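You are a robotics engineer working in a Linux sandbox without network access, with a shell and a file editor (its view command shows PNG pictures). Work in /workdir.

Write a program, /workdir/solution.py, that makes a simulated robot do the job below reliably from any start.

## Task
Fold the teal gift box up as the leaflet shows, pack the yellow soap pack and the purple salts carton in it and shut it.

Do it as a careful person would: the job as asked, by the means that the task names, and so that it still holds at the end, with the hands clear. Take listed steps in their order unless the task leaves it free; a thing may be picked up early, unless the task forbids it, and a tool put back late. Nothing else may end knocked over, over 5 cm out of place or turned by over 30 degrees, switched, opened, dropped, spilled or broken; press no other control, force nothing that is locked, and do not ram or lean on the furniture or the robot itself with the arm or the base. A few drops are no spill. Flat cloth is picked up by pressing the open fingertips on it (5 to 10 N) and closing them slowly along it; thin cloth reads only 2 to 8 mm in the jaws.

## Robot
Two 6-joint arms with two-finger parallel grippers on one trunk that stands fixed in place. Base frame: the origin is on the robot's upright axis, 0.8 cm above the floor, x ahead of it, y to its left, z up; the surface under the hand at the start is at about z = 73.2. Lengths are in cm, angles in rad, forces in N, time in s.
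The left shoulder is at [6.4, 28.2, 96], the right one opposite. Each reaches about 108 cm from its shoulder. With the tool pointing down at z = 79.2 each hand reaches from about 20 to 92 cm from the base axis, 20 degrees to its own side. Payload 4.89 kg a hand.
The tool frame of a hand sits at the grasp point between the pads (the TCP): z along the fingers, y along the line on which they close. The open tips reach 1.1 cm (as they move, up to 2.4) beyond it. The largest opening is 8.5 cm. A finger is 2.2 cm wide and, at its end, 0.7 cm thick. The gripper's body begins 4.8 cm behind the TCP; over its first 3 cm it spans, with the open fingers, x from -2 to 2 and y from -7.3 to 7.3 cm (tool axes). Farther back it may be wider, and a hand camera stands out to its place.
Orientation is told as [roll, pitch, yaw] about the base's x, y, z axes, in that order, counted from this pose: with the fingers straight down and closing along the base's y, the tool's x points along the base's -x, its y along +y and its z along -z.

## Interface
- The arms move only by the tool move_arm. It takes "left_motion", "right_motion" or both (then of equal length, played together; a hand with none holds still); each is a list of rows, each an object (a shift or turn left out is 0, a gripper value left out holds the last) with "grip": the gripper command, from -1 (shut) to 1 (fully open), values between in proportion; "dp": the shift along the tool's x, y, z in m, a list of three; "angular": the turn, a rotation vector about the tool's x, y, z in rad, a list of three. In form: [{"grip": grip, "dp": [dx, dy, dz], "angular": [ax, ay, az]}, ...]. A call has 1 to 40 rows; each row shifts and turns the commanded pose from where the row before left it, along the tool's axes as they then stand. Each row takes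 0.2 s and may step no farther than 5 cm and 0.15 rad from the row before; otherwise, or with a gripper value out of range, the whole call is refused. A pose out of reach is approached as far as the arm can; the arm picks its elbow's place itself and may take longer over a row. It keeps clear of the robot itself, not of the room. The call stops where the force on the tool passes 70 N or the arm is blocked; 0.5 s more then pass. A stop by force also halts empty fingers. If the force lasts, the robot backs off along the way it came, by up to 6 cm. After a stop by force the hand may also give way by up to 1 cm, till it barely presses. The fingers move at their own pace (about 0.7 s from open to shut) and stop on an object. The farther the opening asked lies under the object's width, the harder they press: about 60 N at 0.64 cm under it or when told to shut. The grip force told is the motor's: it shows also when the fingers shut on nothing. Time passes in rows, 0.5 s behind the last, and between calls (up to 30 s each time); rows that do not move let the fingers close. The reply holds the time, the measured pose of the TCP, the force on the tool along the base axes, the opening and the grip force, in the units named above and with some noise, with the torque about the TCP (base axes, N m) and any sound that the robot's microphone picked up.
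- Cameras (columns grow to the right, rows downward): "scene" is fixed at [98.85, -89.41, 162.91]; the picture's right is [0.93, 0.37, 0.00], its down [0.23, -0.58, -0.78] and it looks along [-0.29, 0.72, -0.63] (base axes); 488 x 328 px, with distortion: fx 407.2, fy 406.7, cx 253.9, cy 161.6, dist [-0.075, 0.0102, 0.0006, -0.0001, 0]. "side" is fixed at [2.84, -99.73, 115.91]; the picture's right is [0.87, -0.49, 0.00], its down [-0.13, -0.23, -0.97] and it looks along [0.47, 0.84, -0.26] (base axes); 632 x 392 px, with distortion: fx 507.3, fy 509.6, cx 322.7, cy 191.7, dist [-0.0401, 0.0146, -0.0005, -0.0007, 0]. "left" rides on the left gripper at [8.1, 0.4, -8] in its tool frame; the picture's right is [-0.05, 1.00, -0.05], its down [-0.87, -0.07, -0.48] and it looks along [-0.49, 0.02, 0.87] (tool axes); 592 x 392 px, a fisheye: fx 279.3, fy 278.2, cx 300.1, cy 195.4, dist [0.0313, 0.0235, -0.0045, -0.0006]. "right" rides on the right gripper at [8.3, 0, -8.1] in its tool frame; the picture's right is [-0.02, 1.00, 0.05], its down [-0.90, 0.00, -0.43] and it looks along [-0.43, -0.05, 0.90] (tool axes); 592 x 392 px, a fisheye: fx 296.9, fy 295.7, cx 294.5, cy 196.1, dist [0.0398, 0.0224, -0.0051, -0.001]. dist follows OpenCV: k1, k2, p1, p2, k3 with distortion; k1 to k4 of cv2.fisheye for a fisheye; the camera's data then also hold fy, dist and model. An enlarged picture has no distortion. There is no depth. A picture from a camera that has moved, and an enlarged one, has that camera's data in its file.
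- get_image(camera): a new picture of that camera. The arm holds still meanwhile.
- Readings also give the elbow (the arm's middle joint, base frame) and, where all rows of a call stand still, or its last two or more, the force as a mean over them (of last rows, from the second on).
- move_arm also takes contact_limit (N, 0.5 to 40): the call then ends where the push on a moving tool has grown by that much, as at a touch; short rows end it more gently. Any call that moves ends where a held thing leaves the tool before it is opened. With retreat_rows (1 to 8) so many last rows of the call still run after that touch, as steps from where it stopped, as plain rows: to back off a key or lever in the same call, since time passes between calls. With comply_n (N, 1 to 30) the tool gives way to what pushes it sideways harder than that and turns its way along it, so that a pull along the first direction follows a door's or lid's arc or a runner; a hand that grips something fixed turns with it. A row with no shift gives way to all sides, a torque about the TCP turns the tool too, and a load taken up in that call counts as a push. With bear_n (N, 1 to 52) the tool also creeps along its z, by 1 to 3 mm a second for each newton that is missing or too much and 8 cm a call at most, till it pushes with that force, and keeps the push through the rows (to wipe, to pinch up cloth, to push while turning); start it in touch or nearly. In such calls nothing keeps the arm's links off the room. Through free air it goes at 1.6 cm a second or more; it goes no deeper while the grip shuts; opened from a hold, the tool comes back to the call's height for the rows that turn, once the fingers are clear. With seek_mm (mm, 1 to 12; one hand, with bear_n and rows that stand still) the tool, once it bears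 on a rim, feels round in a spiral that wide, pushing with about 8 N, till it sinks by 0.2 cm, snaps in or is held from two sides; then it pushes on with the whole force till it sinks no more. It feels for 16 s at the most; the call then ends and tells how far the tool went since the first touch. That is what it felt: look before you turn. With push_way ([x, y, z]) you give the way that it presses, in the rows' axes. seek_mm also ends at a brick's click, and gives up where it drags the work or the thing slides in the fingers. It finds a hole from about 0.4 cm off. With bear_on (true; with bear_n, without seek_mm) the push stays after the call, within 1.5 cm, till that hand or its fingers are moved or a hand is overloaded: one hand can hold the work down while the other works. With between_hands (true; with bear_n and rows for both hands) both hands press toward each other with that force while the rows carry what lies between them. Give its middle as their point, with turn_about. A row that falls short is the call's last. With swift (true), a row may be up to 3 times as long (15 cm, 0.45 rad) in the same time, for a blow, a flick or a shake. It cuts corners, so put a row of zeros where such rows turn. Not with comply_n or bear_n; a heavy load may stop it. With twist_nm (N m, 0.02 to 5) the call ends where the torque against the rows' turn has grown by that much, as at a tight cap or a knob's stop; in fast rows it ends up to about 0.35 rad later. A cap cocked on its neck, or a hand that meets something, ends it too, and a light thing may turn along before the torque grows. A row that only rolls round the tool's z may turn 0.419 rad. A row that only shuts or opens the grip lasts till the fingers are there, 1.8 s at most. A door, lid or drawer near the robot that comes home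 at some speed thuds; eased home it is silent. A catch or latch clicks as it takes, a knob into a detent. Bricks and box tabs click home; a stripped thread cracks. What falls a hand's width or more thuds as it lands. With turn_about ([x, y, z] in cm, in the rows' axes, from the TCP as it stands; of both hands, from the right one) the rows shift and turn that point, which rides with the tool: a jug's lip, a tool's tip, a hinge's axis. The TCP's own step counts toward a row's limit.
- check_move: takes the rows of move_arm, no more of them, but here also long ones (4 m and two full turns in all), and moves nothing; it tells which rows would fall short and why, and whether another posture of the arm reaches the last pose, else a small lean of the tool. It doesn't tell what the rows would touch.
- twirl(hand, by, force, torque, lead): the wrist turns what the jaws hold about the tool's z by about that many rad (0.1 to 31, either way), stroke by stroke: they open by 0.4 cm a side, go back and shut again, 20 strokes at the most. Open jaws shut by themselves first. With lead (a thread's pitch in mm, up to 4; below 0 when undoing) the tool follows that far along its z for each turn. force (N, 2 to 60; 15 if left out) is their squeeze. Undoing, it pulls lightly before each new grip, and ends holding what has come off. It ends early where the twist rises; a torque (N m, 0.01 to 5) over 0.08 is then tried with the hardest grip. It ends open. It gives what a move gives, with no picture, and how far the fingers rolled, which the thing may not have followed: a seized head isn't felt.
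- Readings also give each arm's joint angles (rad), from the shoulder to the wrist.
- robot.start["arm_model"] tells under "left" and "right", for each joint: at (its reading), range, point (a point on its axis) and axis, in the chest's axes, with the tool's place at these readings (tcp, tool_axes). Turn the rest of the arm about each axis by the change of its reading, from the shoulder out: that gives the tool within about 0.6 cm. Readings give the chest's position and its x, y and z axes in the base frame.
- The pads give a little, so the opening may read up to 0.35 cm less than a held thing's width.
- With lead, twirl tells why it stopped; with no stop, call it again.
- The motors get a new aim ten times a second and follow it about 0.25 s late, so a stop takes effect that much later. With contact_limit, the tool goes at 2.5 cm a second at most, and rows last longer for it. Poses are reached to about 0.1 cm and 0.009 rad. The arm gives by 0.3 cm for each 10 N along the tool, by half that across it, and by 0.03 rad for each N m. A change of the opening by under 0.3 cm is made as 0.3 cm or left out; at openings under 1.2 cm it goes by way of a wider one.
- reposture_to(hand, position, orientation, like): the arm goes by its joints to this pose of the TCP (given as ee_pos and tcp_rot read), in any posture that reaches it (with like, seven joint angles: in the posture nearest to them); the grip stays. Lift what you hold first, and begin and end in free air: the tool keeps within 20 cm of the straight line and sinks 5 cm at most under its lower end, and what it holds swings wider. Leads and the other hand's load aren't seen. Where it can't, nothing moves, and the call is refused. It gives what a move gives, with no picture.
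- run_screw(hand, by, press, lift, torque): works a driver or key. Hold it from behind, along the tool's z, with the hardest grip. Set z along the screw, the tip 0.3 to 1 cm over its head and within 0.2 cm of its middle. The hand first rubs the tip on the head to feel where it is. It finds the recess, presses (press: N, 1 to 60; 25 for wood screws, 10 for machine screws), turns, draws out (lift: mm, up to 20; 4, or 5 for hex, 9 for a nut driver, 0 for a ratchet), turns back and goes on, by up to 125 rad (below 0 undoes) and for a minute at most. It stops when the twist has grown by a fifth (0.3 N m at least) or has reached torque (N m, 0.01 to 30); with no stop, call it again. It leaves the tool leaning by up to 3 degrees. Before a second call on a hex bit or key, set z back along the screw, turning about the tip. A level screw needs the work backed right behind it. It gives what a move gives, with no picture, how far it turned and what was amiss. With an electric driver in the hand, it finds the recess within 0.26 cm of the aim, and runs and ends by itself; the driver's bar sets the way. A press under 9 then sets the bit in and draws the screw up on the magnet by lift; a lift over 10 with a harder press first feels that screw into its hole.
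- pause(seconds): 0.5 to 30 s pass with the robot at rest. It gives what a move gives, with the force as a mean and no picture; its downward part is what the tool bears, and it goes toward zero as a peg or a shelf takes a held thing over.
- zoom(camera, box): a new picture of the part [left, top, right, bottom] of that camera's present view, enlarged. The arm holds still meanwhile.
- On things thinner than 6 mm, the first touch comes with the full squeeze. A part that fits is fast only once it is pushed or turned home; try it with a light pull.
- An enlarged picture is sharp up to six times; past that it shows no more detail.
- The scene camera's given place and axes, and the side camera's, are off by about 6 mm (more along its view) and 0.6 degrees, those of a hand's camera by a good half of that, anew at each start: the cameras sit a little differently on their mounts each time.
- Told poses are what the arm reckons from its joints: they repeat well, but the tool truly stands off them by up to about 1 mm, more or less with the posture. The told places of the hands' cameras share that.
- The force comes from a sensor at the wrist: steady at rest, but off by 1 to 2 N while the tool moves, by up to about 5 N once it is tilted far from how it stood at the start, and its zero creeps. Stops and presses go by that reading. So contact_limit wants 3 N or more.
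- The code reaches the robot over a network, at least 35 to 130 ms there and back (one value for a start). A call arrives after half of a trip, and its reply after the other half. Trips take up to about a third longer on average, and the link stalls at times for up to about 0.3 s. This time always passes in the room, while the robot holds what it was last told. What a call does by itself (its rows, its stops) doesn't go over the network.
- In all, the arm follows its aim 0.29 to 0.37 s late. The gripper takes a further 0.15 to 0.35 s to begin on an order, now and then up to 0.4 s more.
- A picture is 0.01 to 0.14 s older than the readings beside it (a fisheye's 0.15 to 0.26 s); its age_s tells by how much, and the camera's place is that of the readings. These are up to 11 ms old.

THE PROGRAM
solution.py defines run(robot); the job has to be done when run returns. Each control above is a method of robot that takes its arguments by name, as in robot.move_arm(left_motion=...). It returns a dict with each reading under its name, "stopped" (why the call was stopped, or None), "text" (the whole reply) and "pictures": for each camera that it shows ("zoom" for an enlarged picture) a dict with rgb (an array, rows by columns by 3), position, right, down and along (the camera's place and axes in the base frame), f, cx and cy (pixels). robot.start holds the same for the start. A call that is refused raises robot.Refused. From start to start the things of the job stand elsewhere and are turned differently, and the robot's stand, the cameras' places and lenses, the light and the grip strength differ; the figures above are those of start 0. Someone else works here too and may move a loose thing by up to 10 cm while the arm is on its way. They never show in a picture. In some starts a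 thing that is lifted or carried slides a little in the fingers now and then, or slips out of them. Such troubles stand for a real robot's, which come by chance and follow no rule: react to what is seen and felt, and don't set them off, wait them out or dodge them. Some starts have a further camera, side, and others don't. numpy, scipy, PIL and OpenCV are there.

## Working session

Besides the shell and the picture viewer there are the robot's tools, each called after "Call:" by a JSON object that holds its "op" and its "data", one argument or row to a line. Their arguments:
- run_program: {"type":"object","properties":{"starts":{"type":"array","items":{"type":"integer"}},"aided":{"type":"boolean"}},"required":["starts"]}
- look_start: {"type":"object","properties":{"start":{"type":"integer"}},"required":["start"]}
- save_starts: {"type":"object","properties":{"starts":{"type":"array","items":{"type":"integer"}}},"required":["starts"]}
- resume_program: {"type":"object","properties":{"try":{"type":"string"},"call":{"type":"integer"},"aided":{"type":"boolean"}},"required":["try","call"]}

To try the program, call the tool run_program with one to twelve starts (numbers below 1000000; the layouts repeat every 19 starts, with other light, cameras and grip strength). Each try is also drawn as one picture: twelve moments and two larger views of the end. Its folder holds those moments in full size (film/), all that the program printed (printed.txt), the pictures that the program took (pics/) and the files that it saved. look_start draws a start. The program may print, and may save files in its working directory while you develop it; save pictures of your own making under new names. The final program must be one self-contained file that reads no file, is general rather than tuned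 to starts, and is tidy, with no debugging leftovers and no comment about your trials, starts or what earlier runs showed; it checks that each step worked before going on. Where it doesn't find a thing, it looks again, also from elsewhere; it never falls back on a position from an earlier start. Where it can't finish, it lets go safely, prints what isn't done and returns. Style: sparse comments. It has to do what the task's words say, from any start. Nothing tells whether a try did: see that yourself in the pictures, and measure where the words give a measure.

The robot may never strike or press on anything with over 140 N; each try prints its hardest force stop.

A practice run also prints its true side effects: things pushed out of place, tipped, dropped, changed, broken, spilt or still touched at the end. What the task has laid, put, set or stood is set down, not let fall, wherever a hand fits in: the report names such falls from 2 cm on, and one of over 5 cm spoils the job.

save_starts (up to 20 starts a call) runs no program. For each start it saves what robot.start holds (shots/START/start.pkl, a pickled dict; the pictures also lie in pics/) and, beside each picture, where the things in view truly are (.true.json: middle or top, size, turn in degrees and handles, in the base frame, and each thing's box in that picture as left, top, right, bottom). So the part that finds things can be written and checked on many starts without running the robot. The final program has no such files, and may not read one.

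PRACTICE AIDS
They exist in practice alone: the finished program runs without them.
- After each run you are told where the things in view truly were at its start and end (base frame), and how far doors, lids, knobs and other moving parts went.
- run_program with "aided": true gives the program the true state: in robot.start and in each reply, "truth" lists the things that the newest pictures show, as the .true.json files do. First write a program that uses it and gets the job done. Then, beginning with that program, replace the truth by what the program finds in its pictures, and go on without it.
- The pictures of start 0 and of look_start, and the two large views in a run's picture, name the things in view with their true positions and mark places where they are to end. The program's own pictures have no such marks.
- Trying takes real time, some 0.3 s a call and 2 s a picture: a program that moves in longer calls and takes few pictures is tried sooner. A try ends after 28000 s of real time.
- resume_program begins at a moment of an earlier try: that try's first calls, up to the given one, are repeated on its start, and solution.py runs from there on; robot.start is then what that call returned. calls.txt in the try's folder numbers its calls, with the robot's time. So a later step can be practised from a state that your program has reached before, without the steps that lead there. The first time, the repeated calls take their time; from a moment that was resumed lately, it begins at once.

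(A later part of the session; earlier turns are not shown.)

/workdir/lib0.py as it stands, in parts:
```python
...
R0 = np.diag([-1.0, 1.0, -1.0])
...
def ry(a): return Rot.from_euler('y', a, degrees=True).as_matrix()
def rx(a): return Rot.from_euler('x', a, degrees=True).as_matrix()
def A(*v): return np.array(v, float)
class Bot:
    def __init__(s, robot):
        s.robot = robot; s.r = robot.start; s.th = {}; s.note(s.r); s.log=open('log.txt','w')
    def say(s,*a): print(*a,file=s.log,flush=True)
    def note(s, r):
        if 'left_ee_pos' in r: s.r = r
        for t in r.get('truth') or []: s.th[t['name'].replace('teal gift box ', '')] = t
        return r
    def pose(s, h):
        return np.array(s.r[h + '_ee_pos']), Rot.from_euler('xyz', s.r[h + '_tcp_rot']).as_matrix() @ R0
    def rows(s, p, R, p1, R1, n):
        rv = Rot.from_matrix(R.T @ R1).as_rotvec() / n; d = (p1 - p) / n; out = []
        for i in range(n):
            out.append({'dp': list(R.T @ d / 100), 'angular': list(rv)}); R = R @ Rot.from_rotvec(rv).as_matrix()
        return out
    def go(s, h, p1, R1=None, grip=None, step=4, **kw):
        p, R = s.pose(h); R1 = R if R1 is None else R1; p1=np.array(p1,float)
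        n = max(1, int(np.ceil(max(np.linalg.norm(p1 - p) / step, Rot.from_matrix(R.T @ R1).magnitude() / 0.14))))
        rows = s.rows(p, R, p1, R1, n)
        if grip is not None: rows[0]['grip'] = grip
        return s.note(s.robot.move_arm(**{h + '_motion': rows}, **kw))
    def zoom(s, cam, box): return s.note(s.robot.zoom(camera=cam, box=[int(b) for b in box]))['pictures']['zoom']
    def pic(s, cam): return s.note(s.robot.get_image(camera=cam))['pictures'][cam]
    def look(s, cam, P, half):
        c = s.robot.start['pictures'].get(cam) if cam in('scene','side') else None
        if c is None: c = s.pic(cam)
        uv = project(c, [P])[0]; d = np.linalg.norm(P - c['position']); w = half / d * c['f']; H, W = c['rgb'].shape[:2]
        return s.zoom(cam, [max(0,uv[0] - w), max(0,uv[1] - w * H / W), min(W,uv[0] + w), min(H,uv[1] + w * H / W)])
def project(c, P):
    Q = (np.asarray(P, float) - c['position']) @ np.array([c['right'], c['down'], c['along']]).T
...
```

View /workdir/pics/a.png

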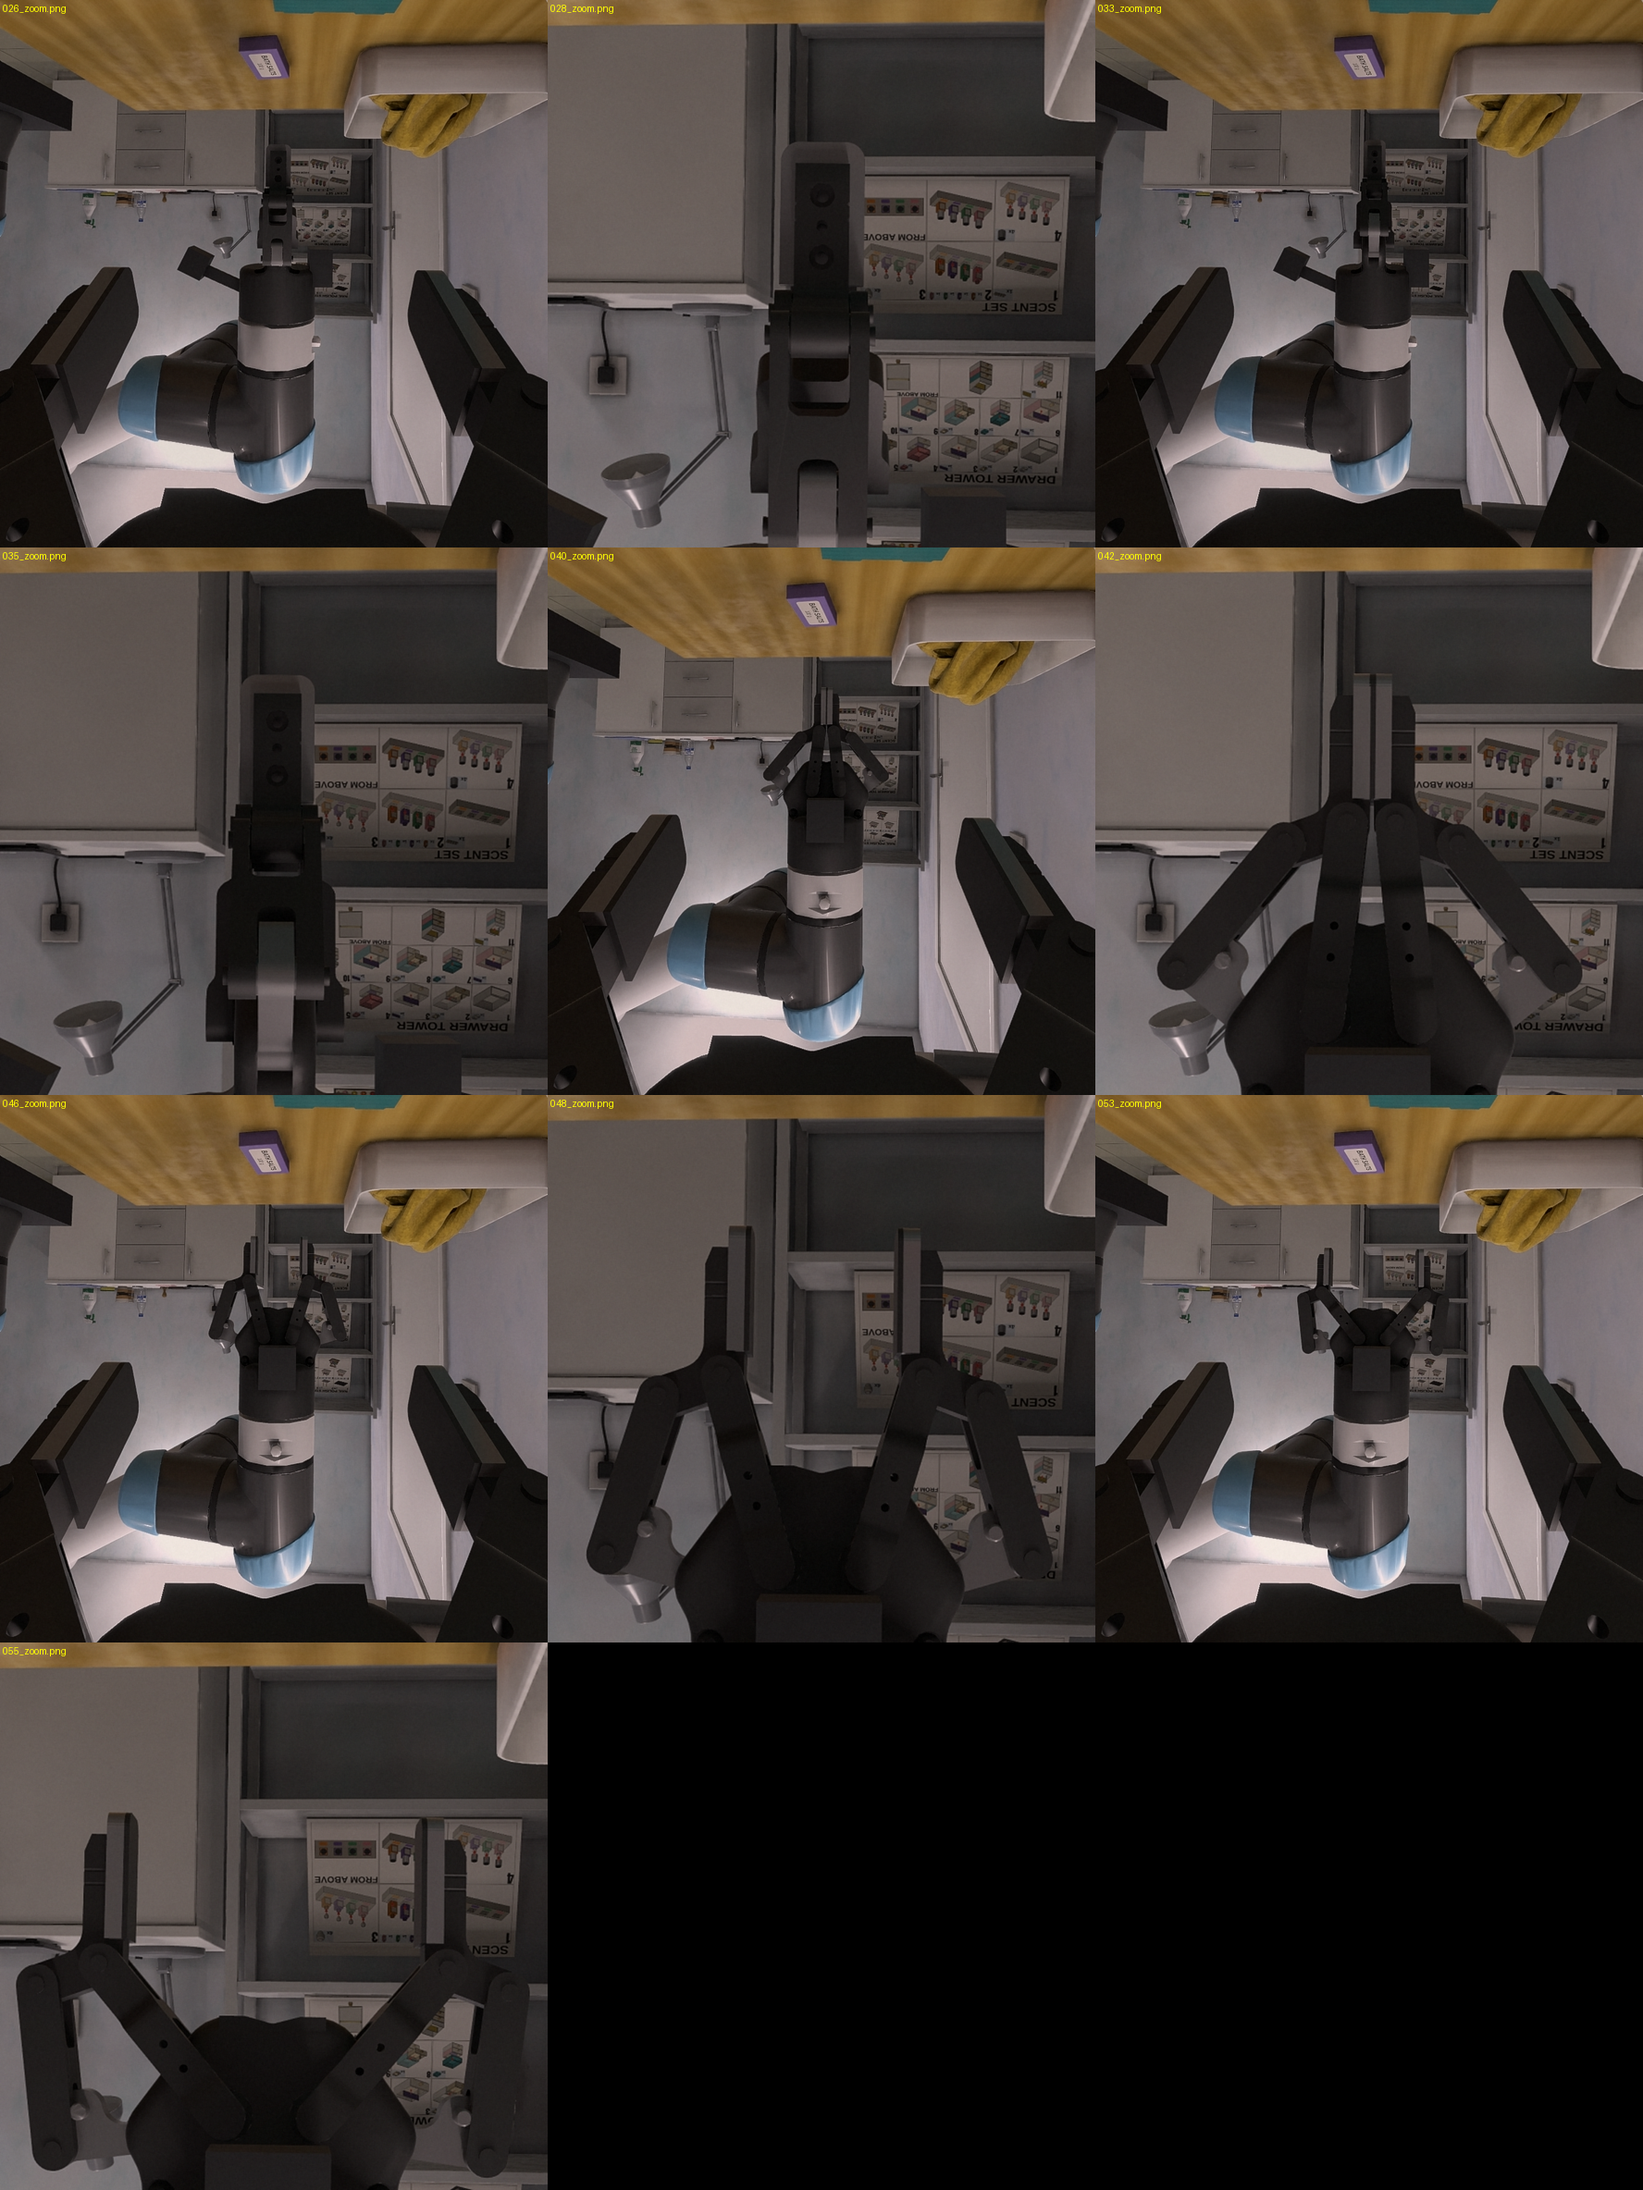

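```bash
cd /workdir; cat > vis.py <<'E'
from lib0 import *
from PIL import Image
def load(f):
    c=json.load(open(f.replace('.png','.json')))
    for k in('position','right','down','along'): c[k]=np.array(c[k])
    c['rgb']=np.array(Image.open(f).convert('RGB')); return c
def rect(c,O,U,V,ur,vr,s):
    u,v=np.meshgrid(np.arange(ur[0],ur[1],1/s),np.arange(vr[0],vr[1],1/s))
    uv=project(c,O+u[...,None]*U+v[...,None]*V).astype(np.float32)
    return cv2.remap(c['rgb'],uv[...,0],uv[...,1],cv2.INTER_CUBIC)
def grid(im,ur,vr,s,st=1,al=0.25):
    o=im.copy()
    for u in range(int(np.ceil(ur[0])),int(ur[1])+1):
        if u%st==0: cv2.line(o,(int((u-ur[0])*s),0),(int((u-ur[0])*s),9999),(255,255,255),1)
    for v in range(int(np.ceil(vr[0])),int(vr[1])+1):
        if v%st==0: cv2.line(o,(0,int((v-vr[0])*s)),(9999,int((v-vr[0])*s)),(255,255,255),1)
    o=cv2.addWeighted(o,al,im,1-al,0)
    for u in range(int(np.ceil(ur[0])),int(ur[1])+1):
        if u%2==0: cv2.putText(o,str(u),(int((u-ur[0])*s)+1,10),0,0.35,(255,255,0),1)
    for v in range(int(np.ceil(vr[0])),int(vr[1])+1):
        if v%2==0: cv2.putText(o,str(v),(0,int((v-vr[0])*s)-1),0,0.35,(255,255,0),1)
    return o
E
cat > t.py <<'E'
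from vis import *
d='runs/003_start17/pics/'
g=lambda im:(255*(im/255)**0.55).astype(np.uint8)
o=[grid(g(rect(load(d+n+'_zoom.png'),A(60,-15+dy,92),A(1,0,0),A(0,0,-1),(-8,8),(-9,3),36)),(-8,8),(-9,3),36) for n,dy in(('042',1.1),('055',1.1),('035',1))]
o2=[grid(g(rect(load(d+n+'_zoom.png'),A(60,-15,92),A(1,0,0),A(0,0,-1),(-18,18),(-32,4),16)),(-18,18),(-32,4),16,2) for n in('033','040','053')]
Image.fromarray(np.vstack([np.hstack(o),np.hstack(o2)])).save('pics/a.png')
O=A(65.7,1.5,74.7);a=np.radians(0.25);U=A(np.cos(a),np.sin(a),0);V=A(-np.sin(a),np.cos(a),0)
o=[grid(rect(load(d+n+'_zoom.png'),O,U,V,(-14,14),(v,v+19),30),(-14,14),(v,v+19),30,al=.12) for n,v in(('004',-20),('009',-6),('013',4),('018',14))]
Image.fromarray(np.vstack([np.hstack(o[:2]),np.hstack(o[2:])])).save('pics/b.png')
E
python3 t.py
```

```text
(no output)
```

View /workdir/pics/a.png

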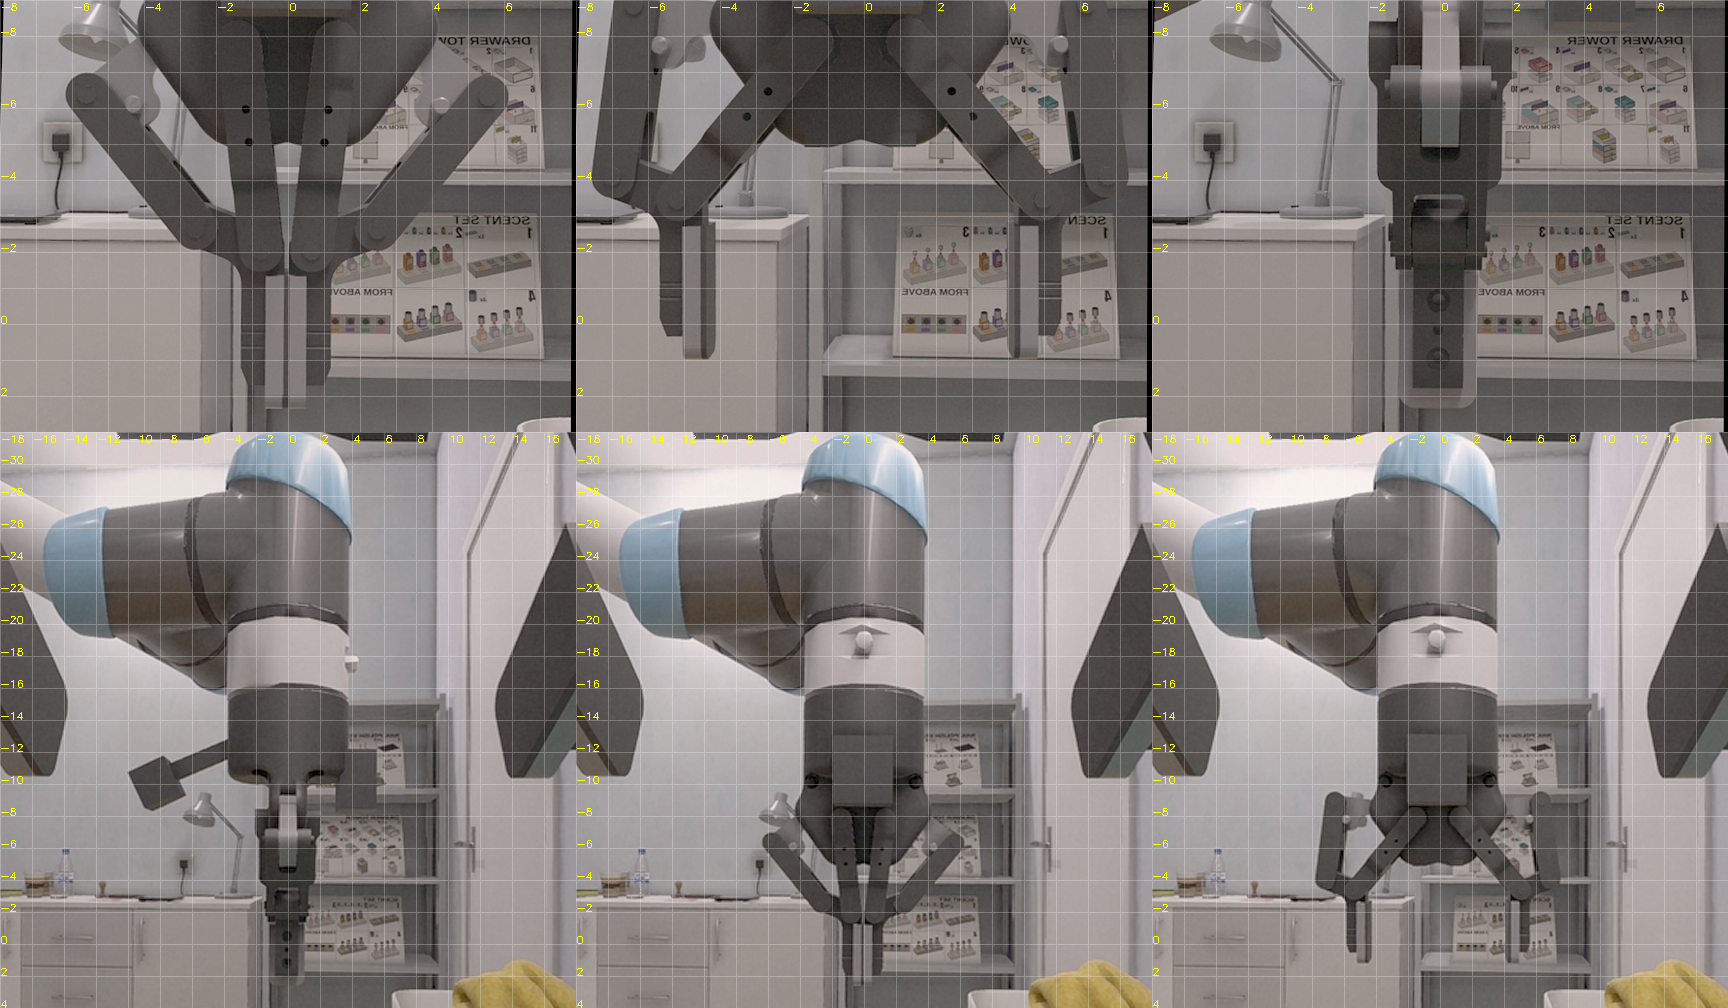

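View /workdir/pics/b.png

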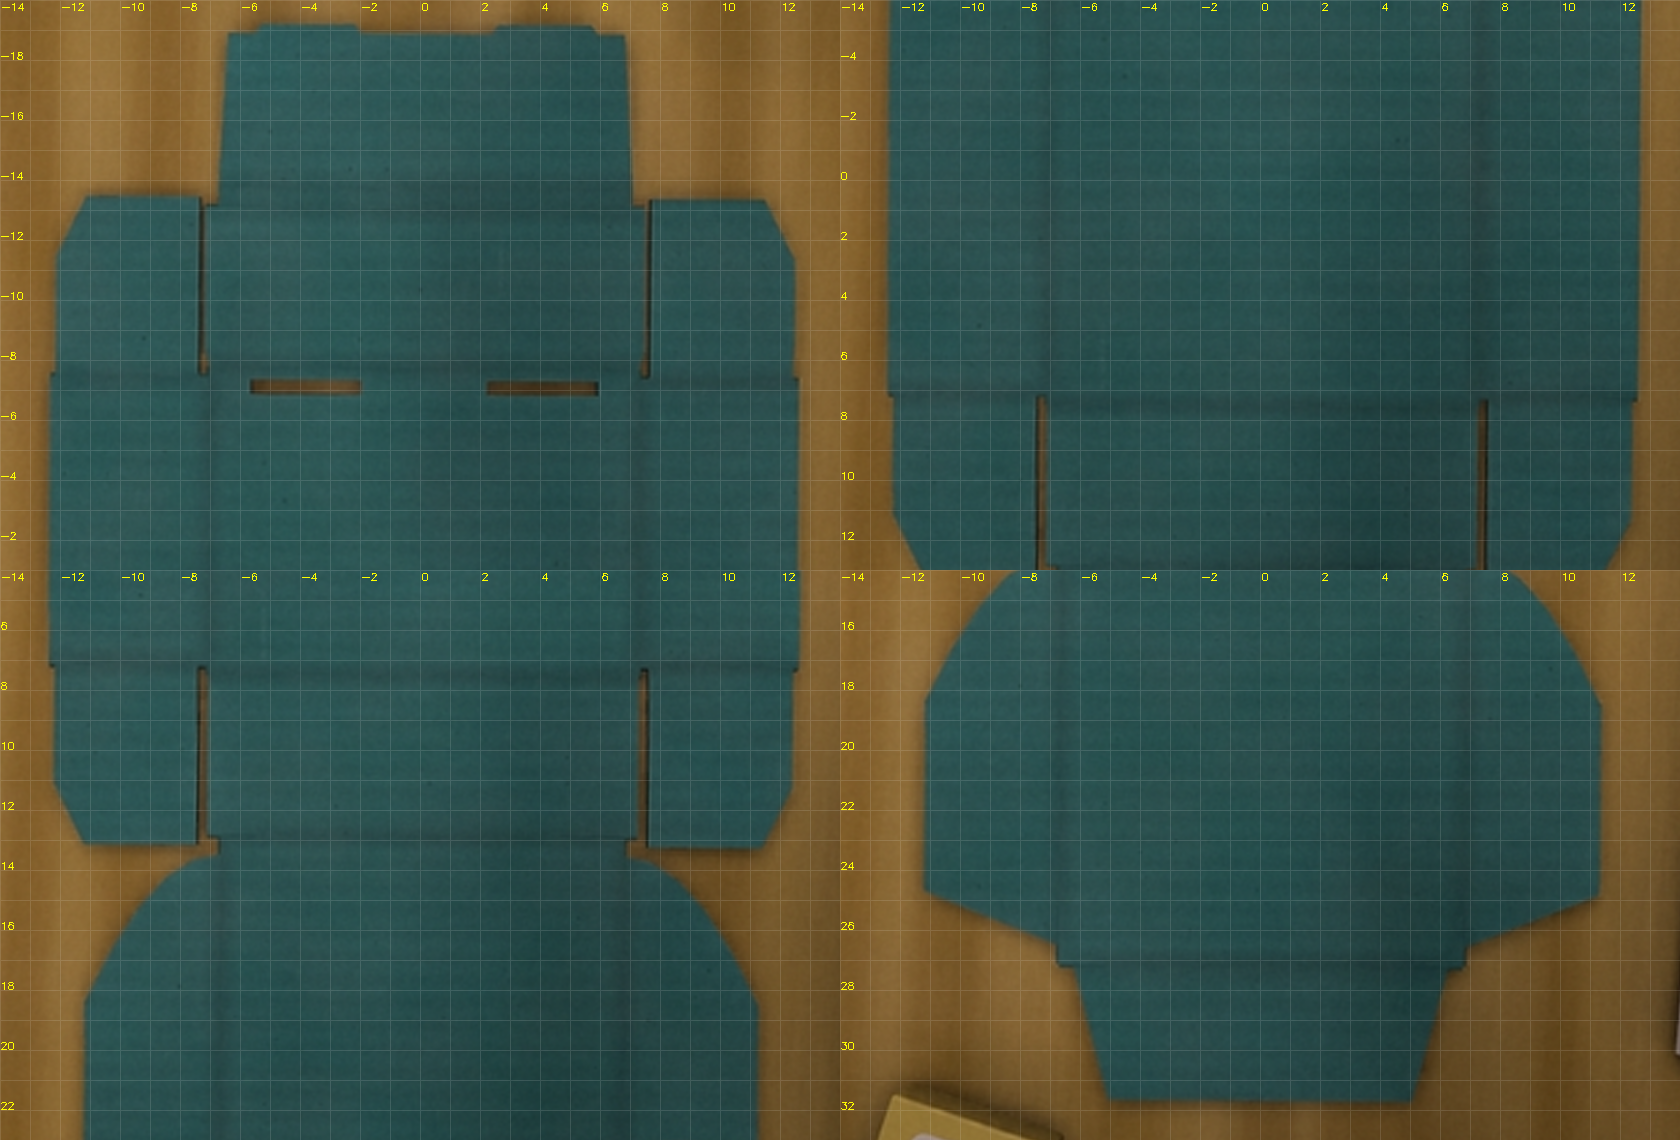

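```bash
cd /workdir; cat >> lib0.py <<'E'
SH={'left side':'Ls','right side':'Rs','left front ear':'Lfe','right front ear':'Rfe','left back ear':'Lbe','right back ear':'Rbe','front wall':'F','wall top':'T','inner wall':'I','back wall':'B','lid':'lid','left lid wing':'Lw','right lid wing':'Rw','lid flap':'fl'}
def st(b,tag,h=None):
    t=b.th; bx=t['teal gift box']
    s=f"{tag:10} t={b.r['time_s']:.1f} box{bx['centre']} {bx['yaw']} {bx['tilt']} "+' '.join(f"{v}={t[k]['now']:.0f}" for k,v in SH.items() if k in t and abs(t[k]['now'])>0.5)
    for k in ([h] if h else ['left','right']): s+=f" |{k[0]} {b.r[k+'_ee_pos']} F{b.r.get(k+'_mean force',b.r[k+'_force'])} w{b.r[k+'_grip_width']}"
    if b.r['stopped']: s+=' STOP '+b.r['stopped'][:60]
    if 'sound' in b.r['text']: s+=' SND '+str([l for l in b.r['text'].split('\n') if 'sound' in l])
    b.say(s)
E
cat > e1.py <<'E'
def run(robot):
    b=Bot(robot)
    bx=b.th['teal gift box']; c=np.array(bx['centre']); c[2]=bx['foot_top_z'][0]
    def tip(h,p,R,**k): return b.go(h,c+np.array(p)-2.35*R[:,2],R,**k)
    RL=rx(-30)@R0
    tip('left',(2,5,8),RL,grip=-1); st(b,'a','left')
    tip('left',(2,5,1.5),RL); st(b,'a','left')
    tip('left',(2,5,-0.5),RL,step=0.1,contact_limit=4); st(b,'touch','left'); b.say(b.r['text'])
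    b.note(robot.move_arm(left_motion=[{}]*5,bear_n=15,bear_on=True,push_way=list(RL.T@A(0,0,-1)))); st(b,'bear','left'); b.say(b.r['text'][-300:])
    R=R0
    tip('right',(-14.5,-3,8),R,grip=-1)
    tip('right',(-14.5,-3,0.8),R); st(b,'a','right')
    tip('right',(-14.5,-3,-0.5),R,step=0.05,contact_limit=3); st(b,'touch')
    b.note(robot.pause(seconds=1)); st(b,'pause')
    b.note(robot.move_arm(right_motion=[{}]*3)); st(b,'zero')
    p,_=b.pose('right'); z=p[2]
    b.go('right',p+A(0,0,0.08),R); st(b,'up','right')
    b.go('right',p+A(1.8,0,0.08),R,step=0.05,contact_limit=3); st(b,'edge','right')
    p,_=b.pose('right')
    L=5.3
    for a in (3,6,10,15,20,30,40):
        r=np.radians(a)
        b.go('right',p+A(L*(1-np.cos(r))+0.05,0,L*np.sin(r)),R,step=0.2); st(b,f'arc{a}','right')
    b.look('side',c+A(-8,0,2),12); st(b,'pic')
    for x in (-10,-9,-8.3):
        tip('right',(x-0.15,-3,3),R,step=0.5); st(b,f'in{x}','right')
        tip('right',(-14,-3,3),R,step=1); st(b,f'out','right')
    b.look('side',c+A(-8,0,2),12); st(b,'pic')
    b.note(robot.pause(seconds=5)); st(b,'pause')
    R=ry(-40)@R0
    for a in (100,110,120,135,150):
        for aa in [40,70]+list(range(90,a,20))+[a]:
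            r=np.radians(aa)
            tip('right',A(-7.15-4*np.cos(r),-3,0.15+4*np.sin(r))+1.2*A(-np.sin(r),0,-np.cos(r)),R,step=1)
        st(b,f'fold{a}','right')
        tip('right',(-9,-3,5.5),R,step=1);tip('right',(-12.5,-3,3.5),R,step=1); st(b,'out','right')
    for i in range(3): b.note(robot.pause(seconds=10)); st(b,'pause')
    b.look('side',c+A(-8,0,2),12); st(b,'pic')
E
cat lib0.py e1.py > solution.py
```

```text
(no output)
```

Call:
{"op": "run_program", "data": {
  "starts": [17],
  "aided": true
}}

```text
start 17: the program ran to its end; ended at 133 s after 66 calls; force stops 0; side effects: gift is still touched; picture: runs/004_start17/film.png
truly, at the start (base frame, cm): teal gift box middle [65.7, 1.5, 74.5], turned 0.0 degrees; yellow soap pack middle [55.1, 37.6, 75.3], turned -71.0 degrees; teal gift box inside top [65.7, 1.7, 74.7], turned 0.0 degrees; purple salts carton middle [57.9, -28.4, 75.3], turned -80.0 degrees; teal gift box left lid wing middle [56.9, 21.9, 74.5], turned to 0.0 degrees (shut 90.0, open 0.0); teal gift box lid middle [65.6, 21.6, 74.5], turned to 0.0 degrees (shut 90.0, open 0.0); teal gift box lid flap middle [65.6, 30.9, 74.5], turned to 0.0 degrees (shut 90.0, open 0.0); teal gift box left back ear middle [55.9, 11.7, 74.5], turned to 0.0 degrees (shut 90.0, open 0.0); teal gift box back wall middle [65.7, 11.8, 74.5], turned to -0.0 degrees (shut 90.0, open 0.0); teal gift box left front ear middle [56.0, -8.8, 74.5], turned to -0.0 degrees (shut 90.0, open 0.0); teal gift box right lid wing middle [74.3, 22.0, 74.5], turned to 0.0 degrees (shut 90.0, open 0.0); teal gift box inner wall middle [65.8, -14.8, 74.5], turned to 0.0 degrees (shut 90.0, open 0.0); teal gift box wall top middle [65.8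, -11.8, 74.5], turned to -0.0 degrees (shut 90.0, open 0.0); teal gift box front wall middle [65.8, -8.8, 74.5], turned to -0.0 degrees (shut 90.0, open 0.0); teal gift box right back ear middle [75.5, 11.8, 74.5], turned to 0.0 degrees (shut 90.0, open 0.0); teal gift box left side middle [55.9, 1.4, 74.5], turned to -0.0 degrees (shut 90.0, open 0.0)
truly, at the end (base frame, cm): teal gift box middle [65.8, 1.5, 74.5], turned 0.0 degrees; yellow soap pack middle [55.1, 37.6, 75.3], turned -71.0 degrees; teal gift box inside top [65.8, 1.6, 74.7], turned 0.0 degrees; purple salts carton middle [57.9, -28.4, 75.3], turned -80.0 degrees; teal gift box back wall middle [65.7, 11.8, 74.5], turned to 0.0 degrees (shut 90.0, open 0.0); teal gift box left side middle [56.0, 1.4, 74.6], turned to 1.1 degrees (shut 90.0, open 0.0); teal gift box right back ear middle [75.5, 11.8, 74.5], turned to 0.0 degrees (shut 90.0, open 0.0); teal gift box left front ear middle [56.1, -8.9, 74.6], turned to -0.0 degrees (shut 90.0, open 0.0); teal gift box right side middle [75.6, 1.5, 74.5], turned to 0.0 degrees (shut 90.0, open 0.0); teal gift box left back ear middle [55.9, 11.7, 74.6], turned to -0.0 degrees (shut 90.0, open 0.0); teal gift box lid middle [65.7, 21.6, 74.5], turned to -0.0 degrees (shut 90.0, open 0.0); teal gift box right lid wing middle [74.4, 22.0, 74.5], turned to 0.0 degrees (shut 90.0, open 0.0); teal gift box front wall middle [65.9, -8.9, 74.6], turned to -0.0 degrees (shut 90.0, open 0.0); teal gift box left lid wing middle [56.9, 21.9, 74.6], turned to -0.0 degrees (shut 90.0, open 0.0); teal gift box wall top middle [65.9, -11.9, 74.6], turned to -0.0 degrees (shut 90.0, open 0.0); teal gift box right front ear middle [75.7, -8.7, 74.6], turned to -0.0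 degrees (shut 90.0, open 0.0)
truly, parts that move: teal gift box left lid wing turns from 90 (shut) to 0 (open) degrees: 0 at the start, 0 to 0 on the way, -0 at the end; teal gift box lid turns from 90 (shut) to 0 (open) degrees: 0 at the start, 0 to 0 on the way, -0 at the end; teal gift box lid flap turns from 90 (shut) to 0 (open) degrees: 0 at the start, 0 to 0 on the way, 0 at the end; teal gift box left back ear turns from 90 (shut) to 0 (open) degrees: 0 at the start, 0 to 0 on the way, -0 at the end; teal gift box back wall turns from 90 (shut) to 0 (open) degrees: -0 at the start, -0 to -0 on the way, 0 at the end; teal gift box left front ear turns from 90 (shut) to 0 (open) degrees: -0 at the start, -0 to -0 on the way, -0 at the end; teal gift box right lid wing turns from 90 (shut) to 0 (open) degrees: 0 at the start, 0 to 0 on the way, 0 at the end; teal gift box inner wall turns from 90 (shut) to 0 (open) degrees: 0 at the start, 0 to 0 on the way, 0 at the end
```

```bash
cd /workdir; cat $(ls -d runs/* | tail -1)/log.txt | grep -v "^left_\|^right_\|^chest"
```

```text
a          t=2.6 box[65.7, 1.5, 74.5] 0.0 0  |l [67.74, 7.65, 84.4] F[-1.0, 0.4, -0.2] w0.0
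a          t=3.7 box[65.7, 1.5, 74.5] 0.0 0  |l [67.7, 7.73, 77.99] F[-0.6, 0.6, 0.1] w0.0
touch      t=7.0 box[65.7, 1.5, 74.5] 0.0 0  |l [67.69, 7.73, 76.98] F[-0.3, -0.3, 2.0] w0.0 STOP stopped in row 14 (left hand): the force on the tool changed
time_s: 7.0
left joints allow a turn about the tool's z of: [3.142, -2.793]
stopped in row 14 (left hand): the force on the tool changed by as much as was asked; the commanded pose now lies on the row's line, as far along as the tool got
bear       t=8.8 box[65.8, 1.5, 74.5] 0.0 0  |l [67.7, 7.73, 76.84] F[-3.34, 0.42, 11.77] w0.0
52
left joints allow a turn about the tool's z of: [3.142, -2.793]
a          t=11.9 box[65.8, 1.5, 74.5] 0.0 0  |r [51.2, -1.45, 77.56] F[-0.2, -0.1, 0.6] w0.0
touch      t=16.0 box[65.8, 1.5, 74.5] 0.0 0  |l [67.71, 7.72, 76.84] F[-1.7, 1.1, 14.2] w0.0 |r [51.17, -1.51, 76.83] F[-0.2, 0.1, 0.2] w0.0 STOP stopped in row 17 (right hand): the force on the tool change
pause      t=17.6 box[65.8, 1.5, 74.5] 0.0 0  |l [67.72, 7.72, 76.84] F[-1.76, 1.14, 14.11] w0.0 |r [51.18, -1.51, 76.84] F[-0.18, 0.06, 0.27] w0.0
zero       t=18.9 box[65.8, 1.5, 74.5] 0.0 0  |l [67.72, 7.72, 76.84] F[-1.69, 1.09, 14.11] w0.0 |r [51.18, -1.51, 76.84] F[-0.18, 0.02, 0.23] w0.0
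up         t=19.9 box[65.8, 1.5, 74.5] 0.0 0  |r [51.26, -1.43, 76.86] F[-0.7, -0.2, 0.3] w0.0
edge       t=25.7 box[65.8, 1.5, 74.5] 0.0 0  |r [52.29, -1.52, 76.93] F[-0.8, 0.1, 0.1] w0.0 STOP stopped in row 26 (right hand): the force on the tool change
arc3       t=26.8 box[65.8, 1.5, 74.5] 0.0 0 Ls=1 |r [52.32, -1.47, 77.12] F[-1.6, 0.4, -0.2] w0.0
arc6       t=28.0 box[65.8, 1.5, 74.5] 0.0 0 Ls=1 |r [52.42, -1.51, 77.56] F[-0.4, 0.2, -0.4] w0.0
arc10      t=29.1 box[65.8, 1.5, 74.5] 0.0 0 Ls=1 |r [52.37, -1.51, 77.79] F[0.0, -0.2, -0.1] w0.0
arc15      t=30.5 box[65.8, 1.5, 74.5] 0.0 0 Ls=1 |r [52.56, -1.49, 78.39] F[-0.3, 0.2, -0.3] w0.0
arc20      t=31.6 box[65.8, 1.5, 74.5] 0.0 0 Ls=1 |r [52.69, -1.6, 78.69] F[-1.0, 0.1, -0.2] w0.0
arc30      t=33.4 box[65.8, 1.5, 74.5] 0.0 0 Ls=1 |r [53.04, -1.53, 79.56] F[-0.6, 0.4, 0.0] w0.0
arc40      t=35.1 box[65.8, 1.5, 74.5] 0.0 0 Ls=1 |r [53.53, -1.46, 80.39] F[-0.2, 0.3, 0.4] w0.0
pic        t=35.1 box[65.8, 1.5, 74.5] 0.0 0 Ls=1 |l [67.74, 7.71, 76.84] F[-0.8, 0.7, 13.8] w0.0 |r [53.53, -1.46, 80.39] F[-0.2, 0.3, 0.4] w0.0
in-10      t=37.0 box[65.8, 1.5, 74.5] 0.0 0 Ls=1 |r [55.57, -1.56, 79.75] F[-0.7, 0.3, 0.4] w0.0
out        t=38.6 box[65.8, 1.5, 74.5] 0.0 0 Ls=1 |r [51.72, -1.47, 79.76] F[-0.4, 0.1, 0.3] w0.0
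in-9       t=41.3 box[65.8, 1.5, 74.5] 0.0 0 Ls=1 |r [56.49, -1.43, 79.76] F[-0.7, 0.1, 0.0] w0.0
out        t=43.1 box[65.8, 1.5, 74.5] 0.0 0 Ls=1 |r [51.66, -1.52, 79.73] F[-0.3, -0.2, -0.3] w0.0
in-8.3     t=46.2 box[65.8, 1.5, 74.5] 0.0 0 Ls=1 |r [57.33, -1.5, 79.75] F[-0.5, 0.1, 0.4] w0.0
out        t=48.2 box[65.8, 1.5, 74.5] 0.0 0 Ls=1 |r [51.64, -1.49, 79.77] F[0.0, -0.1, 0.5] w0.0
pic        t=48.2 box[65.8, 1.5, 74.5] 0.0 0 Ls=1 |l [67.74, 7.7, 76.84] F[-0.8, 0.4, 14.0] w0.0 |r [51.64, -1.49, 79.77] F[0.0, -0.1, 0.5] w0.0
pause      t=53.9 box[65.8, 1.5, 74.5] 0.0 0 Ls=1 |l [67.74, 7.7, 76.84] F[-0.87, 0.36, 14.11] w0.0 |r [51.65, -1.5, 79.75] F[-0.02, 0.2, 0.41] w0.0
fold100    t=59.1 box[65.8, 1.5, 74.5] 0.0 0 Ls=1 |r [56.56, -1.51, 80.56] F[-1.8, 0.2, 1.6] w0.0
out        t=62.0 box[65.8, 1.5, 74.5] 0.0 0 Ls=1 |r [51.6, -1.48, 79.68] F[-0.7, -0.1, 1.9] w0.0
fold110    t=67.0 box[65.8, 1.5, 74.5] 0.0 0 Ls=1 |r [57.22, -1.45, 80.47] F[-1.4, -0.4, 1.6] w0.0
out        t=70.1 box[65.8, 1.5, 74.5] 0.0 0 Ls=1 |r [51.68, -1.49, 79.75] F[-1.1, 0.3, 1.8] w0.0
fold120    t=76.1 box[65.8, 1.5, 74.5] 0.0 0 Ls=1 |r [58.02, -1.48, 80.48] F[-1.6, -0.3, 1.4] w0.0
out        t=79.4 box[65.8, 1.5, 74.5] 0.0 0 Ls=1 |r [51.74, -1.5, 79.66] F[-1.1, 0.1, 2.0] w0.0
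fold135    t=86.5 box[65.8, 1.5, 74.5] 0.0 0 Ls=1 |r [59.03, -1.54, 80.06] F[-1.9, 0.2, 1.9] w0.0
out        t=89.8 box[65.8, 1.5, 74.5] 0.0 0 Ls=1 |r [51.68, -1.45, 79.75] F[-1.2, 0.3, 1.8] w0.0
fold150    t=97.1 box[65.8, 1.5, 74.5] 0.0 0 Ls=1 |r [59.96, -1.52, 79.4] F[-1.8, 0.0, 1.9] w0.0
out        t=100.8 box[65.8, 1.5, 74.5] 0.0 0 Ls=1 |r [51.66, -1.45, 79.74] F[-1.3, -0.3, 1.9] w0.0
pause      t=111.4 box[65.8, 1.5, 74.5] 0.0 0 Ls=1 |l [67.75, 7.69, 76.84] F[-0.59, 0.34, 14.2] w0.0 |r [51.67, -1.47, 79.74] F[-1.24, -0.09, 1.9] w0.0
pause      t=122.0 box[65.8, 1.5, 74.5] 0.0 0 Ls=1 |l [67.75, 7.69, 76.84] F[-0.53, 0.3, 14.18] w0.0 |r [51.67, -1.47, 79.74] F[-1.23, -0.04, 1.89] w0.0
pause      t=132.6 box[65.8, 1.5, 74.5] 0.0 0 Ls=1 |l [67.75, 7.69, 76.84] F[-0.51, 0.3, 14.16] w0.0 |r [51.67, -1.47, 79.74] F[-1.2, -0.03, 1.92] w0.0
pic        t=132.6 box[65.8, 1.5, 74.5] 0.0 0 Ls=1 |l [67.75, 7.69, 76.84] F[-0.51, 0.3, 14.16] w0.0 |r [51.67, -1.47, 79.74] F[-1.2, -0.03, 1.92] w0.0
```

```bash
cd /workdir; python3 - <<'E'
s=open('lib0.py').read()
a=s.index('class Bot'); z=s.index('    def zoom(')
new='''class Bot:
    def __init__(s, robot):
        s.robot = robot; s.r = robot.start; s.th = {}; s.note(s.r); s.log=open('log.txt','w'); s.n=0
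        s.cmd={h:s.pose(h) for h in('left','right')}
    def say(s,*a): print(*a,file=s.log,flush=True)
    def note(s, r):
        if 'left_ee_pos' in r: s.r = r
        for t in r.get('truth') or []: s.th[t['name'].replace('teal gift box ', '')] = t
        return r
    def pose(s, h):
        return np.array(s.r[h + '_ee_pos']), Rot.from_euler('xyz', s.r[h + '_tcp_rot']).as_matrix() @ R0
    def sync(s,h): s.cmd[h]=s.pose(h)
    def path(s, h, pts, grip=None, step=4, **kw):
        p, R = s.cmd[h]; rows=[]
        for p1,R1 in pts:
            p1=np.array(p1,float)
            n = max(1, int(np.ceil(max(np.linalg.norm(p1 - p) / step, Rot.from_matrix(R.T @ R1).magnitude() / 0.145))))
            rv = Rot.from_matrix(R.T @ R1).as_rotvec() / n; d = (p1 - p) / n
            for i in range(n):
                rows.append({'dp': list(R.T @ d / 100), 'angular': list(rv)}); R = R @ Rot.from_rotvec(rv).as_matrix()
            p=p1
        if grip is not None: rows[0]['grip'] = grip
        s.cmd[h]=(p,R)
        for i in range(0,len(rows),40):
            r=s.note(s.robot.move_arm(**{h + '_motion': rows[i:i+40]}, **kw))
            if r['stopped'] or 'bear_n' in kw: s.sync(h); break
        return r
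    def go(s, h, p1, R1=None, **kw): return s.path(h,[(p1,s.cmd[h][1] if R1 is None else R1)],**kw)
'''
open('lib0.py','w').write(s[:a]+new+s[z:])
E
cat > e1.py <<'E'
def run(robot):
    b=Bot(robot)
    bx=b.th['teal gift box']; c=np.array(bx['centre']); c[2]=bx['foot_top_z'][0]
    def tip(h,p,R,**k): return b.go(h,c+np.array(p)-2.43*R[:,2],R,**k)
    def tips(h,ps,R,**k): return b.path(h,[(c+np.array(p)-2.43*R[:,2],R) for p in ps],**k)
    RL=rx(-30)@R0
    tips('left',[(2,5,8),(2,5,1.5)],RL,grip=-1); st(b,'a','left')
    tip('left',(2,5,0.2),RL,step=0.4); st(b,'hold','left')
    R=R0
    tips('right',[(-14.2,-3,8),(-14.2,-3,1)],R,grip=-1)
    tip('right',(-14.2,-3,0.08),R,step=0.4); st(b,'a','right')
    p=b.cmd['right'][0]
    b.go('right',p+A(0.2,0,1.6),R,step=0.25,bear_n=5,push_way=list(R.T@A(1,0,0))); st(b,'lift')
    p=b.cmd['right'][0]
    b.go('right',p+A(1.0,0,0.3),R,step=0.25); st(b,'in')
    for x in (-10,-9,-8.3):
        tip('right',(x-0.15,-3,2.5),R,step=0.7); b.note(robot.pause(seconds=0.5)); st(b,f'in{x}','right')
        tip('right',(-14,-3,2.),R,step=2); st(b,f'out','right')
    b.look('side',c+A(-8,0,2),12)
    b.note(robot.pause(seconds=3)); st(b,'pause')
    if b.th['left side']['now']<10: return
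    R=ry(-40)@R0
    for a in (105,120,135,150):
        ps=[]
        for aa in [40,70]+list(range(90,a,20))+[a]:
            r=np.radians(aa); ps.append(A(-7.15-4*np.cos(r),-3,0.15+4*np.sin(r))+1.0*A(-np.sin(r),0,-np.cos(r)))
        tips('right',ps,R,step=1.5)
        st(b,f'fold{a}','right')
        tips('right',ps[::-1][1:],R,step=3); st(b,'out','right')
    for i in range(2): b.note(robot.pause(seconds=6)); st(b,'pause','right')
    b.look('side',c+A(-8,0,2),12)
E
cat lib0.py e1.py > solution.py
```

```text
(no output)
```

Call:
{"op": "run_program", "data": {
  "starts": [17],
  "aided": true
}}

```text
start 17: the program ran to its end; ended at 28 s after 17 calls; force stops 0; side effects: gift is still touched; picture: runs/005_start17/film.png
truly, at the start (base frame, cm): teal gift box middle [65.7, 1.5, 74.5], turned 0.0 degrees; yellow soap pack middle [55.1, 37.6, 75.3], turned -71.0 degrees; teal gift box inside top [65.7, 1.7, 74.7], turned 0.0 degrees; purple salts carton middle [57.9, -28.4, 75.3], turned -80.0 degrees; teal gift box left lid wing middle [56.9, 21.9, 74.5], turned to 0.0 degrees (shut 90.0, open 0.0); teal gift box lid middle [65.6, 21.6, 74.5], turned to 0.0 degrees (shut 90.0, open 0.0); teal gift box lid flap middle [65.6, 30.9, 74.5], turned to 0.0 degrees (shut 90.0, open 0.0); teal gift box left back ear middle [55.9, 11.7, 74.5], turned to 0.0 degrees (shut 90.0, open 0.0); teal gift box back wall middle [65.7, 11.8, 74.5], turned to -0.0 degrees (shut 90.0, open 0.0); teal gift box left front ear middle [56.0, -8.8, 74.5], turned to -0.0 degrees (shut 90.0, open 0.0); teal gift box right lid wing middle [74.3, 22.0, 74.5], turned to 0.0 degrees (shut 90.0, open 0.0); teal gift box inner wall middle [65.8, -14.8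, 74.5], turned to 0.0 degrees (shut 90.0, open 0.0); teal gift box wall top middle [65.8, -11.8, 74.5], turned to -0.0 degrees (shut 90.0, open 0.0); teal gift box front wall middle [65.8, -8.8, 74.5], turned to -0.0 degrees (shut 90.0, open 0.0); teal gift box right back ear middle [75.5, 11.8, 74.5], turned to 0.0 degrees (shut 90.0, open 0.0); teal gift box left side middle [55.9, 1.4, 74.5], turned to -0.0 degrees (shut 90.0, open 0.0)
truly, at the end (base frame, cm): teal gift box middle [65.8, 1.5, 74.5], turned 0.0 degrees; yellow soap pack middle [55.1, 37.6, 75.3], turned -71.0 degrees; teal gift box inside top [65.8, 1.7, 74.7], turned 0.0 degrees; purple salts carton middle [57.9, -28.4, 75.3], turned -80.0 degrees; teal gift box back wall middle [65.7, 11.8, 74.5], turned to 0.0 degrees (shut 90.0, open 0.0); teal gift box left side middle [56.0, 1.4, 74.6], turned to 0.0 degrees (shut 90.0, open 0.0); teal gift box right back ear middle [75.5, 11.8, 74.5], turned to 0.0 degrees (shut 90.0, open 0.0); teal gift box left front ear middle [56.0, -8.8, 74.6], turned to -0.0 degrees (shut 90.0, open 0.0); teal gift box right side middle [75.6, 1.5, 74.5], turned to 0.0 degrees (shut 90.0, open 0.0); teal gift box left back ear middle [55.9, 11.7, 74.5], turned to 0.0 degrees (shut 90.0, open 0.0); teal gift box lid middle [65.7, 21.6, 74.5], turned to -0.0 degrees (shut 90.0, open 0.0); teal gift box right lid wing middle [74.4, 22.0, 74.5], turned to 0.0 degrees (shut 90.0, open 0.0); teal gift box front wall middle [65.8, -8.8, 74.6], turned to -0.0 degrees (shut 90.0, open 0.0); teal gift box left lid wing middle [56.9, 21.9, 74.5], turned to -0.0 degrees (shut 90.0, open 0.0); teal gift box wall top middle [65.8, -11.8, 74.5], turned to -0.0 degrees (shut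 90.0, open 0.0); teal gift box right front ear middle [75.6, -8.7, 74.6], turned to -0.0 degrees (shut 90.0, open 0.0)
truly, parts that move: teal gift box left lid wing turns from 90 (shut) to 0 (open) degrees: 0 at the start, 0 to 0 on the way, -0 at the end; teal gift box lid turns from 90 (shut) to 0 (open) degrees: 0 at the start, 0 to 0 on the way, -0 at the end; teal gift box lid flap turns from 90 (shut) to 0 (open) degrees: 0 at the start, 0 to 0 on the way, 0 at the end; teal gift box left back ear turns from 90 (shut) to 0 (open) degrees: 0 at the start, 0 to 0 on the way, 0 at the end; teal gift box back wall turns from 90 (shut) to 0 (open) degrees: -0 at the start, -0 to -0 on the way, 0 at the end; teal gift box left front ear turns from 90 (shut) to 0 (open) degrees: -0 at the start, -0 to -0 on the way, -0 at the end; teal gift box right lid wing turns from 90 (shut) to 0 (open) degrees: 0 at the start, 0 to 0 on the way, 0 at the end; teal gift box inner wall turns from 90 (shut) to 0 (open) degrees: 0 at the start, 0 to 0 on the way, 0 at the end
```

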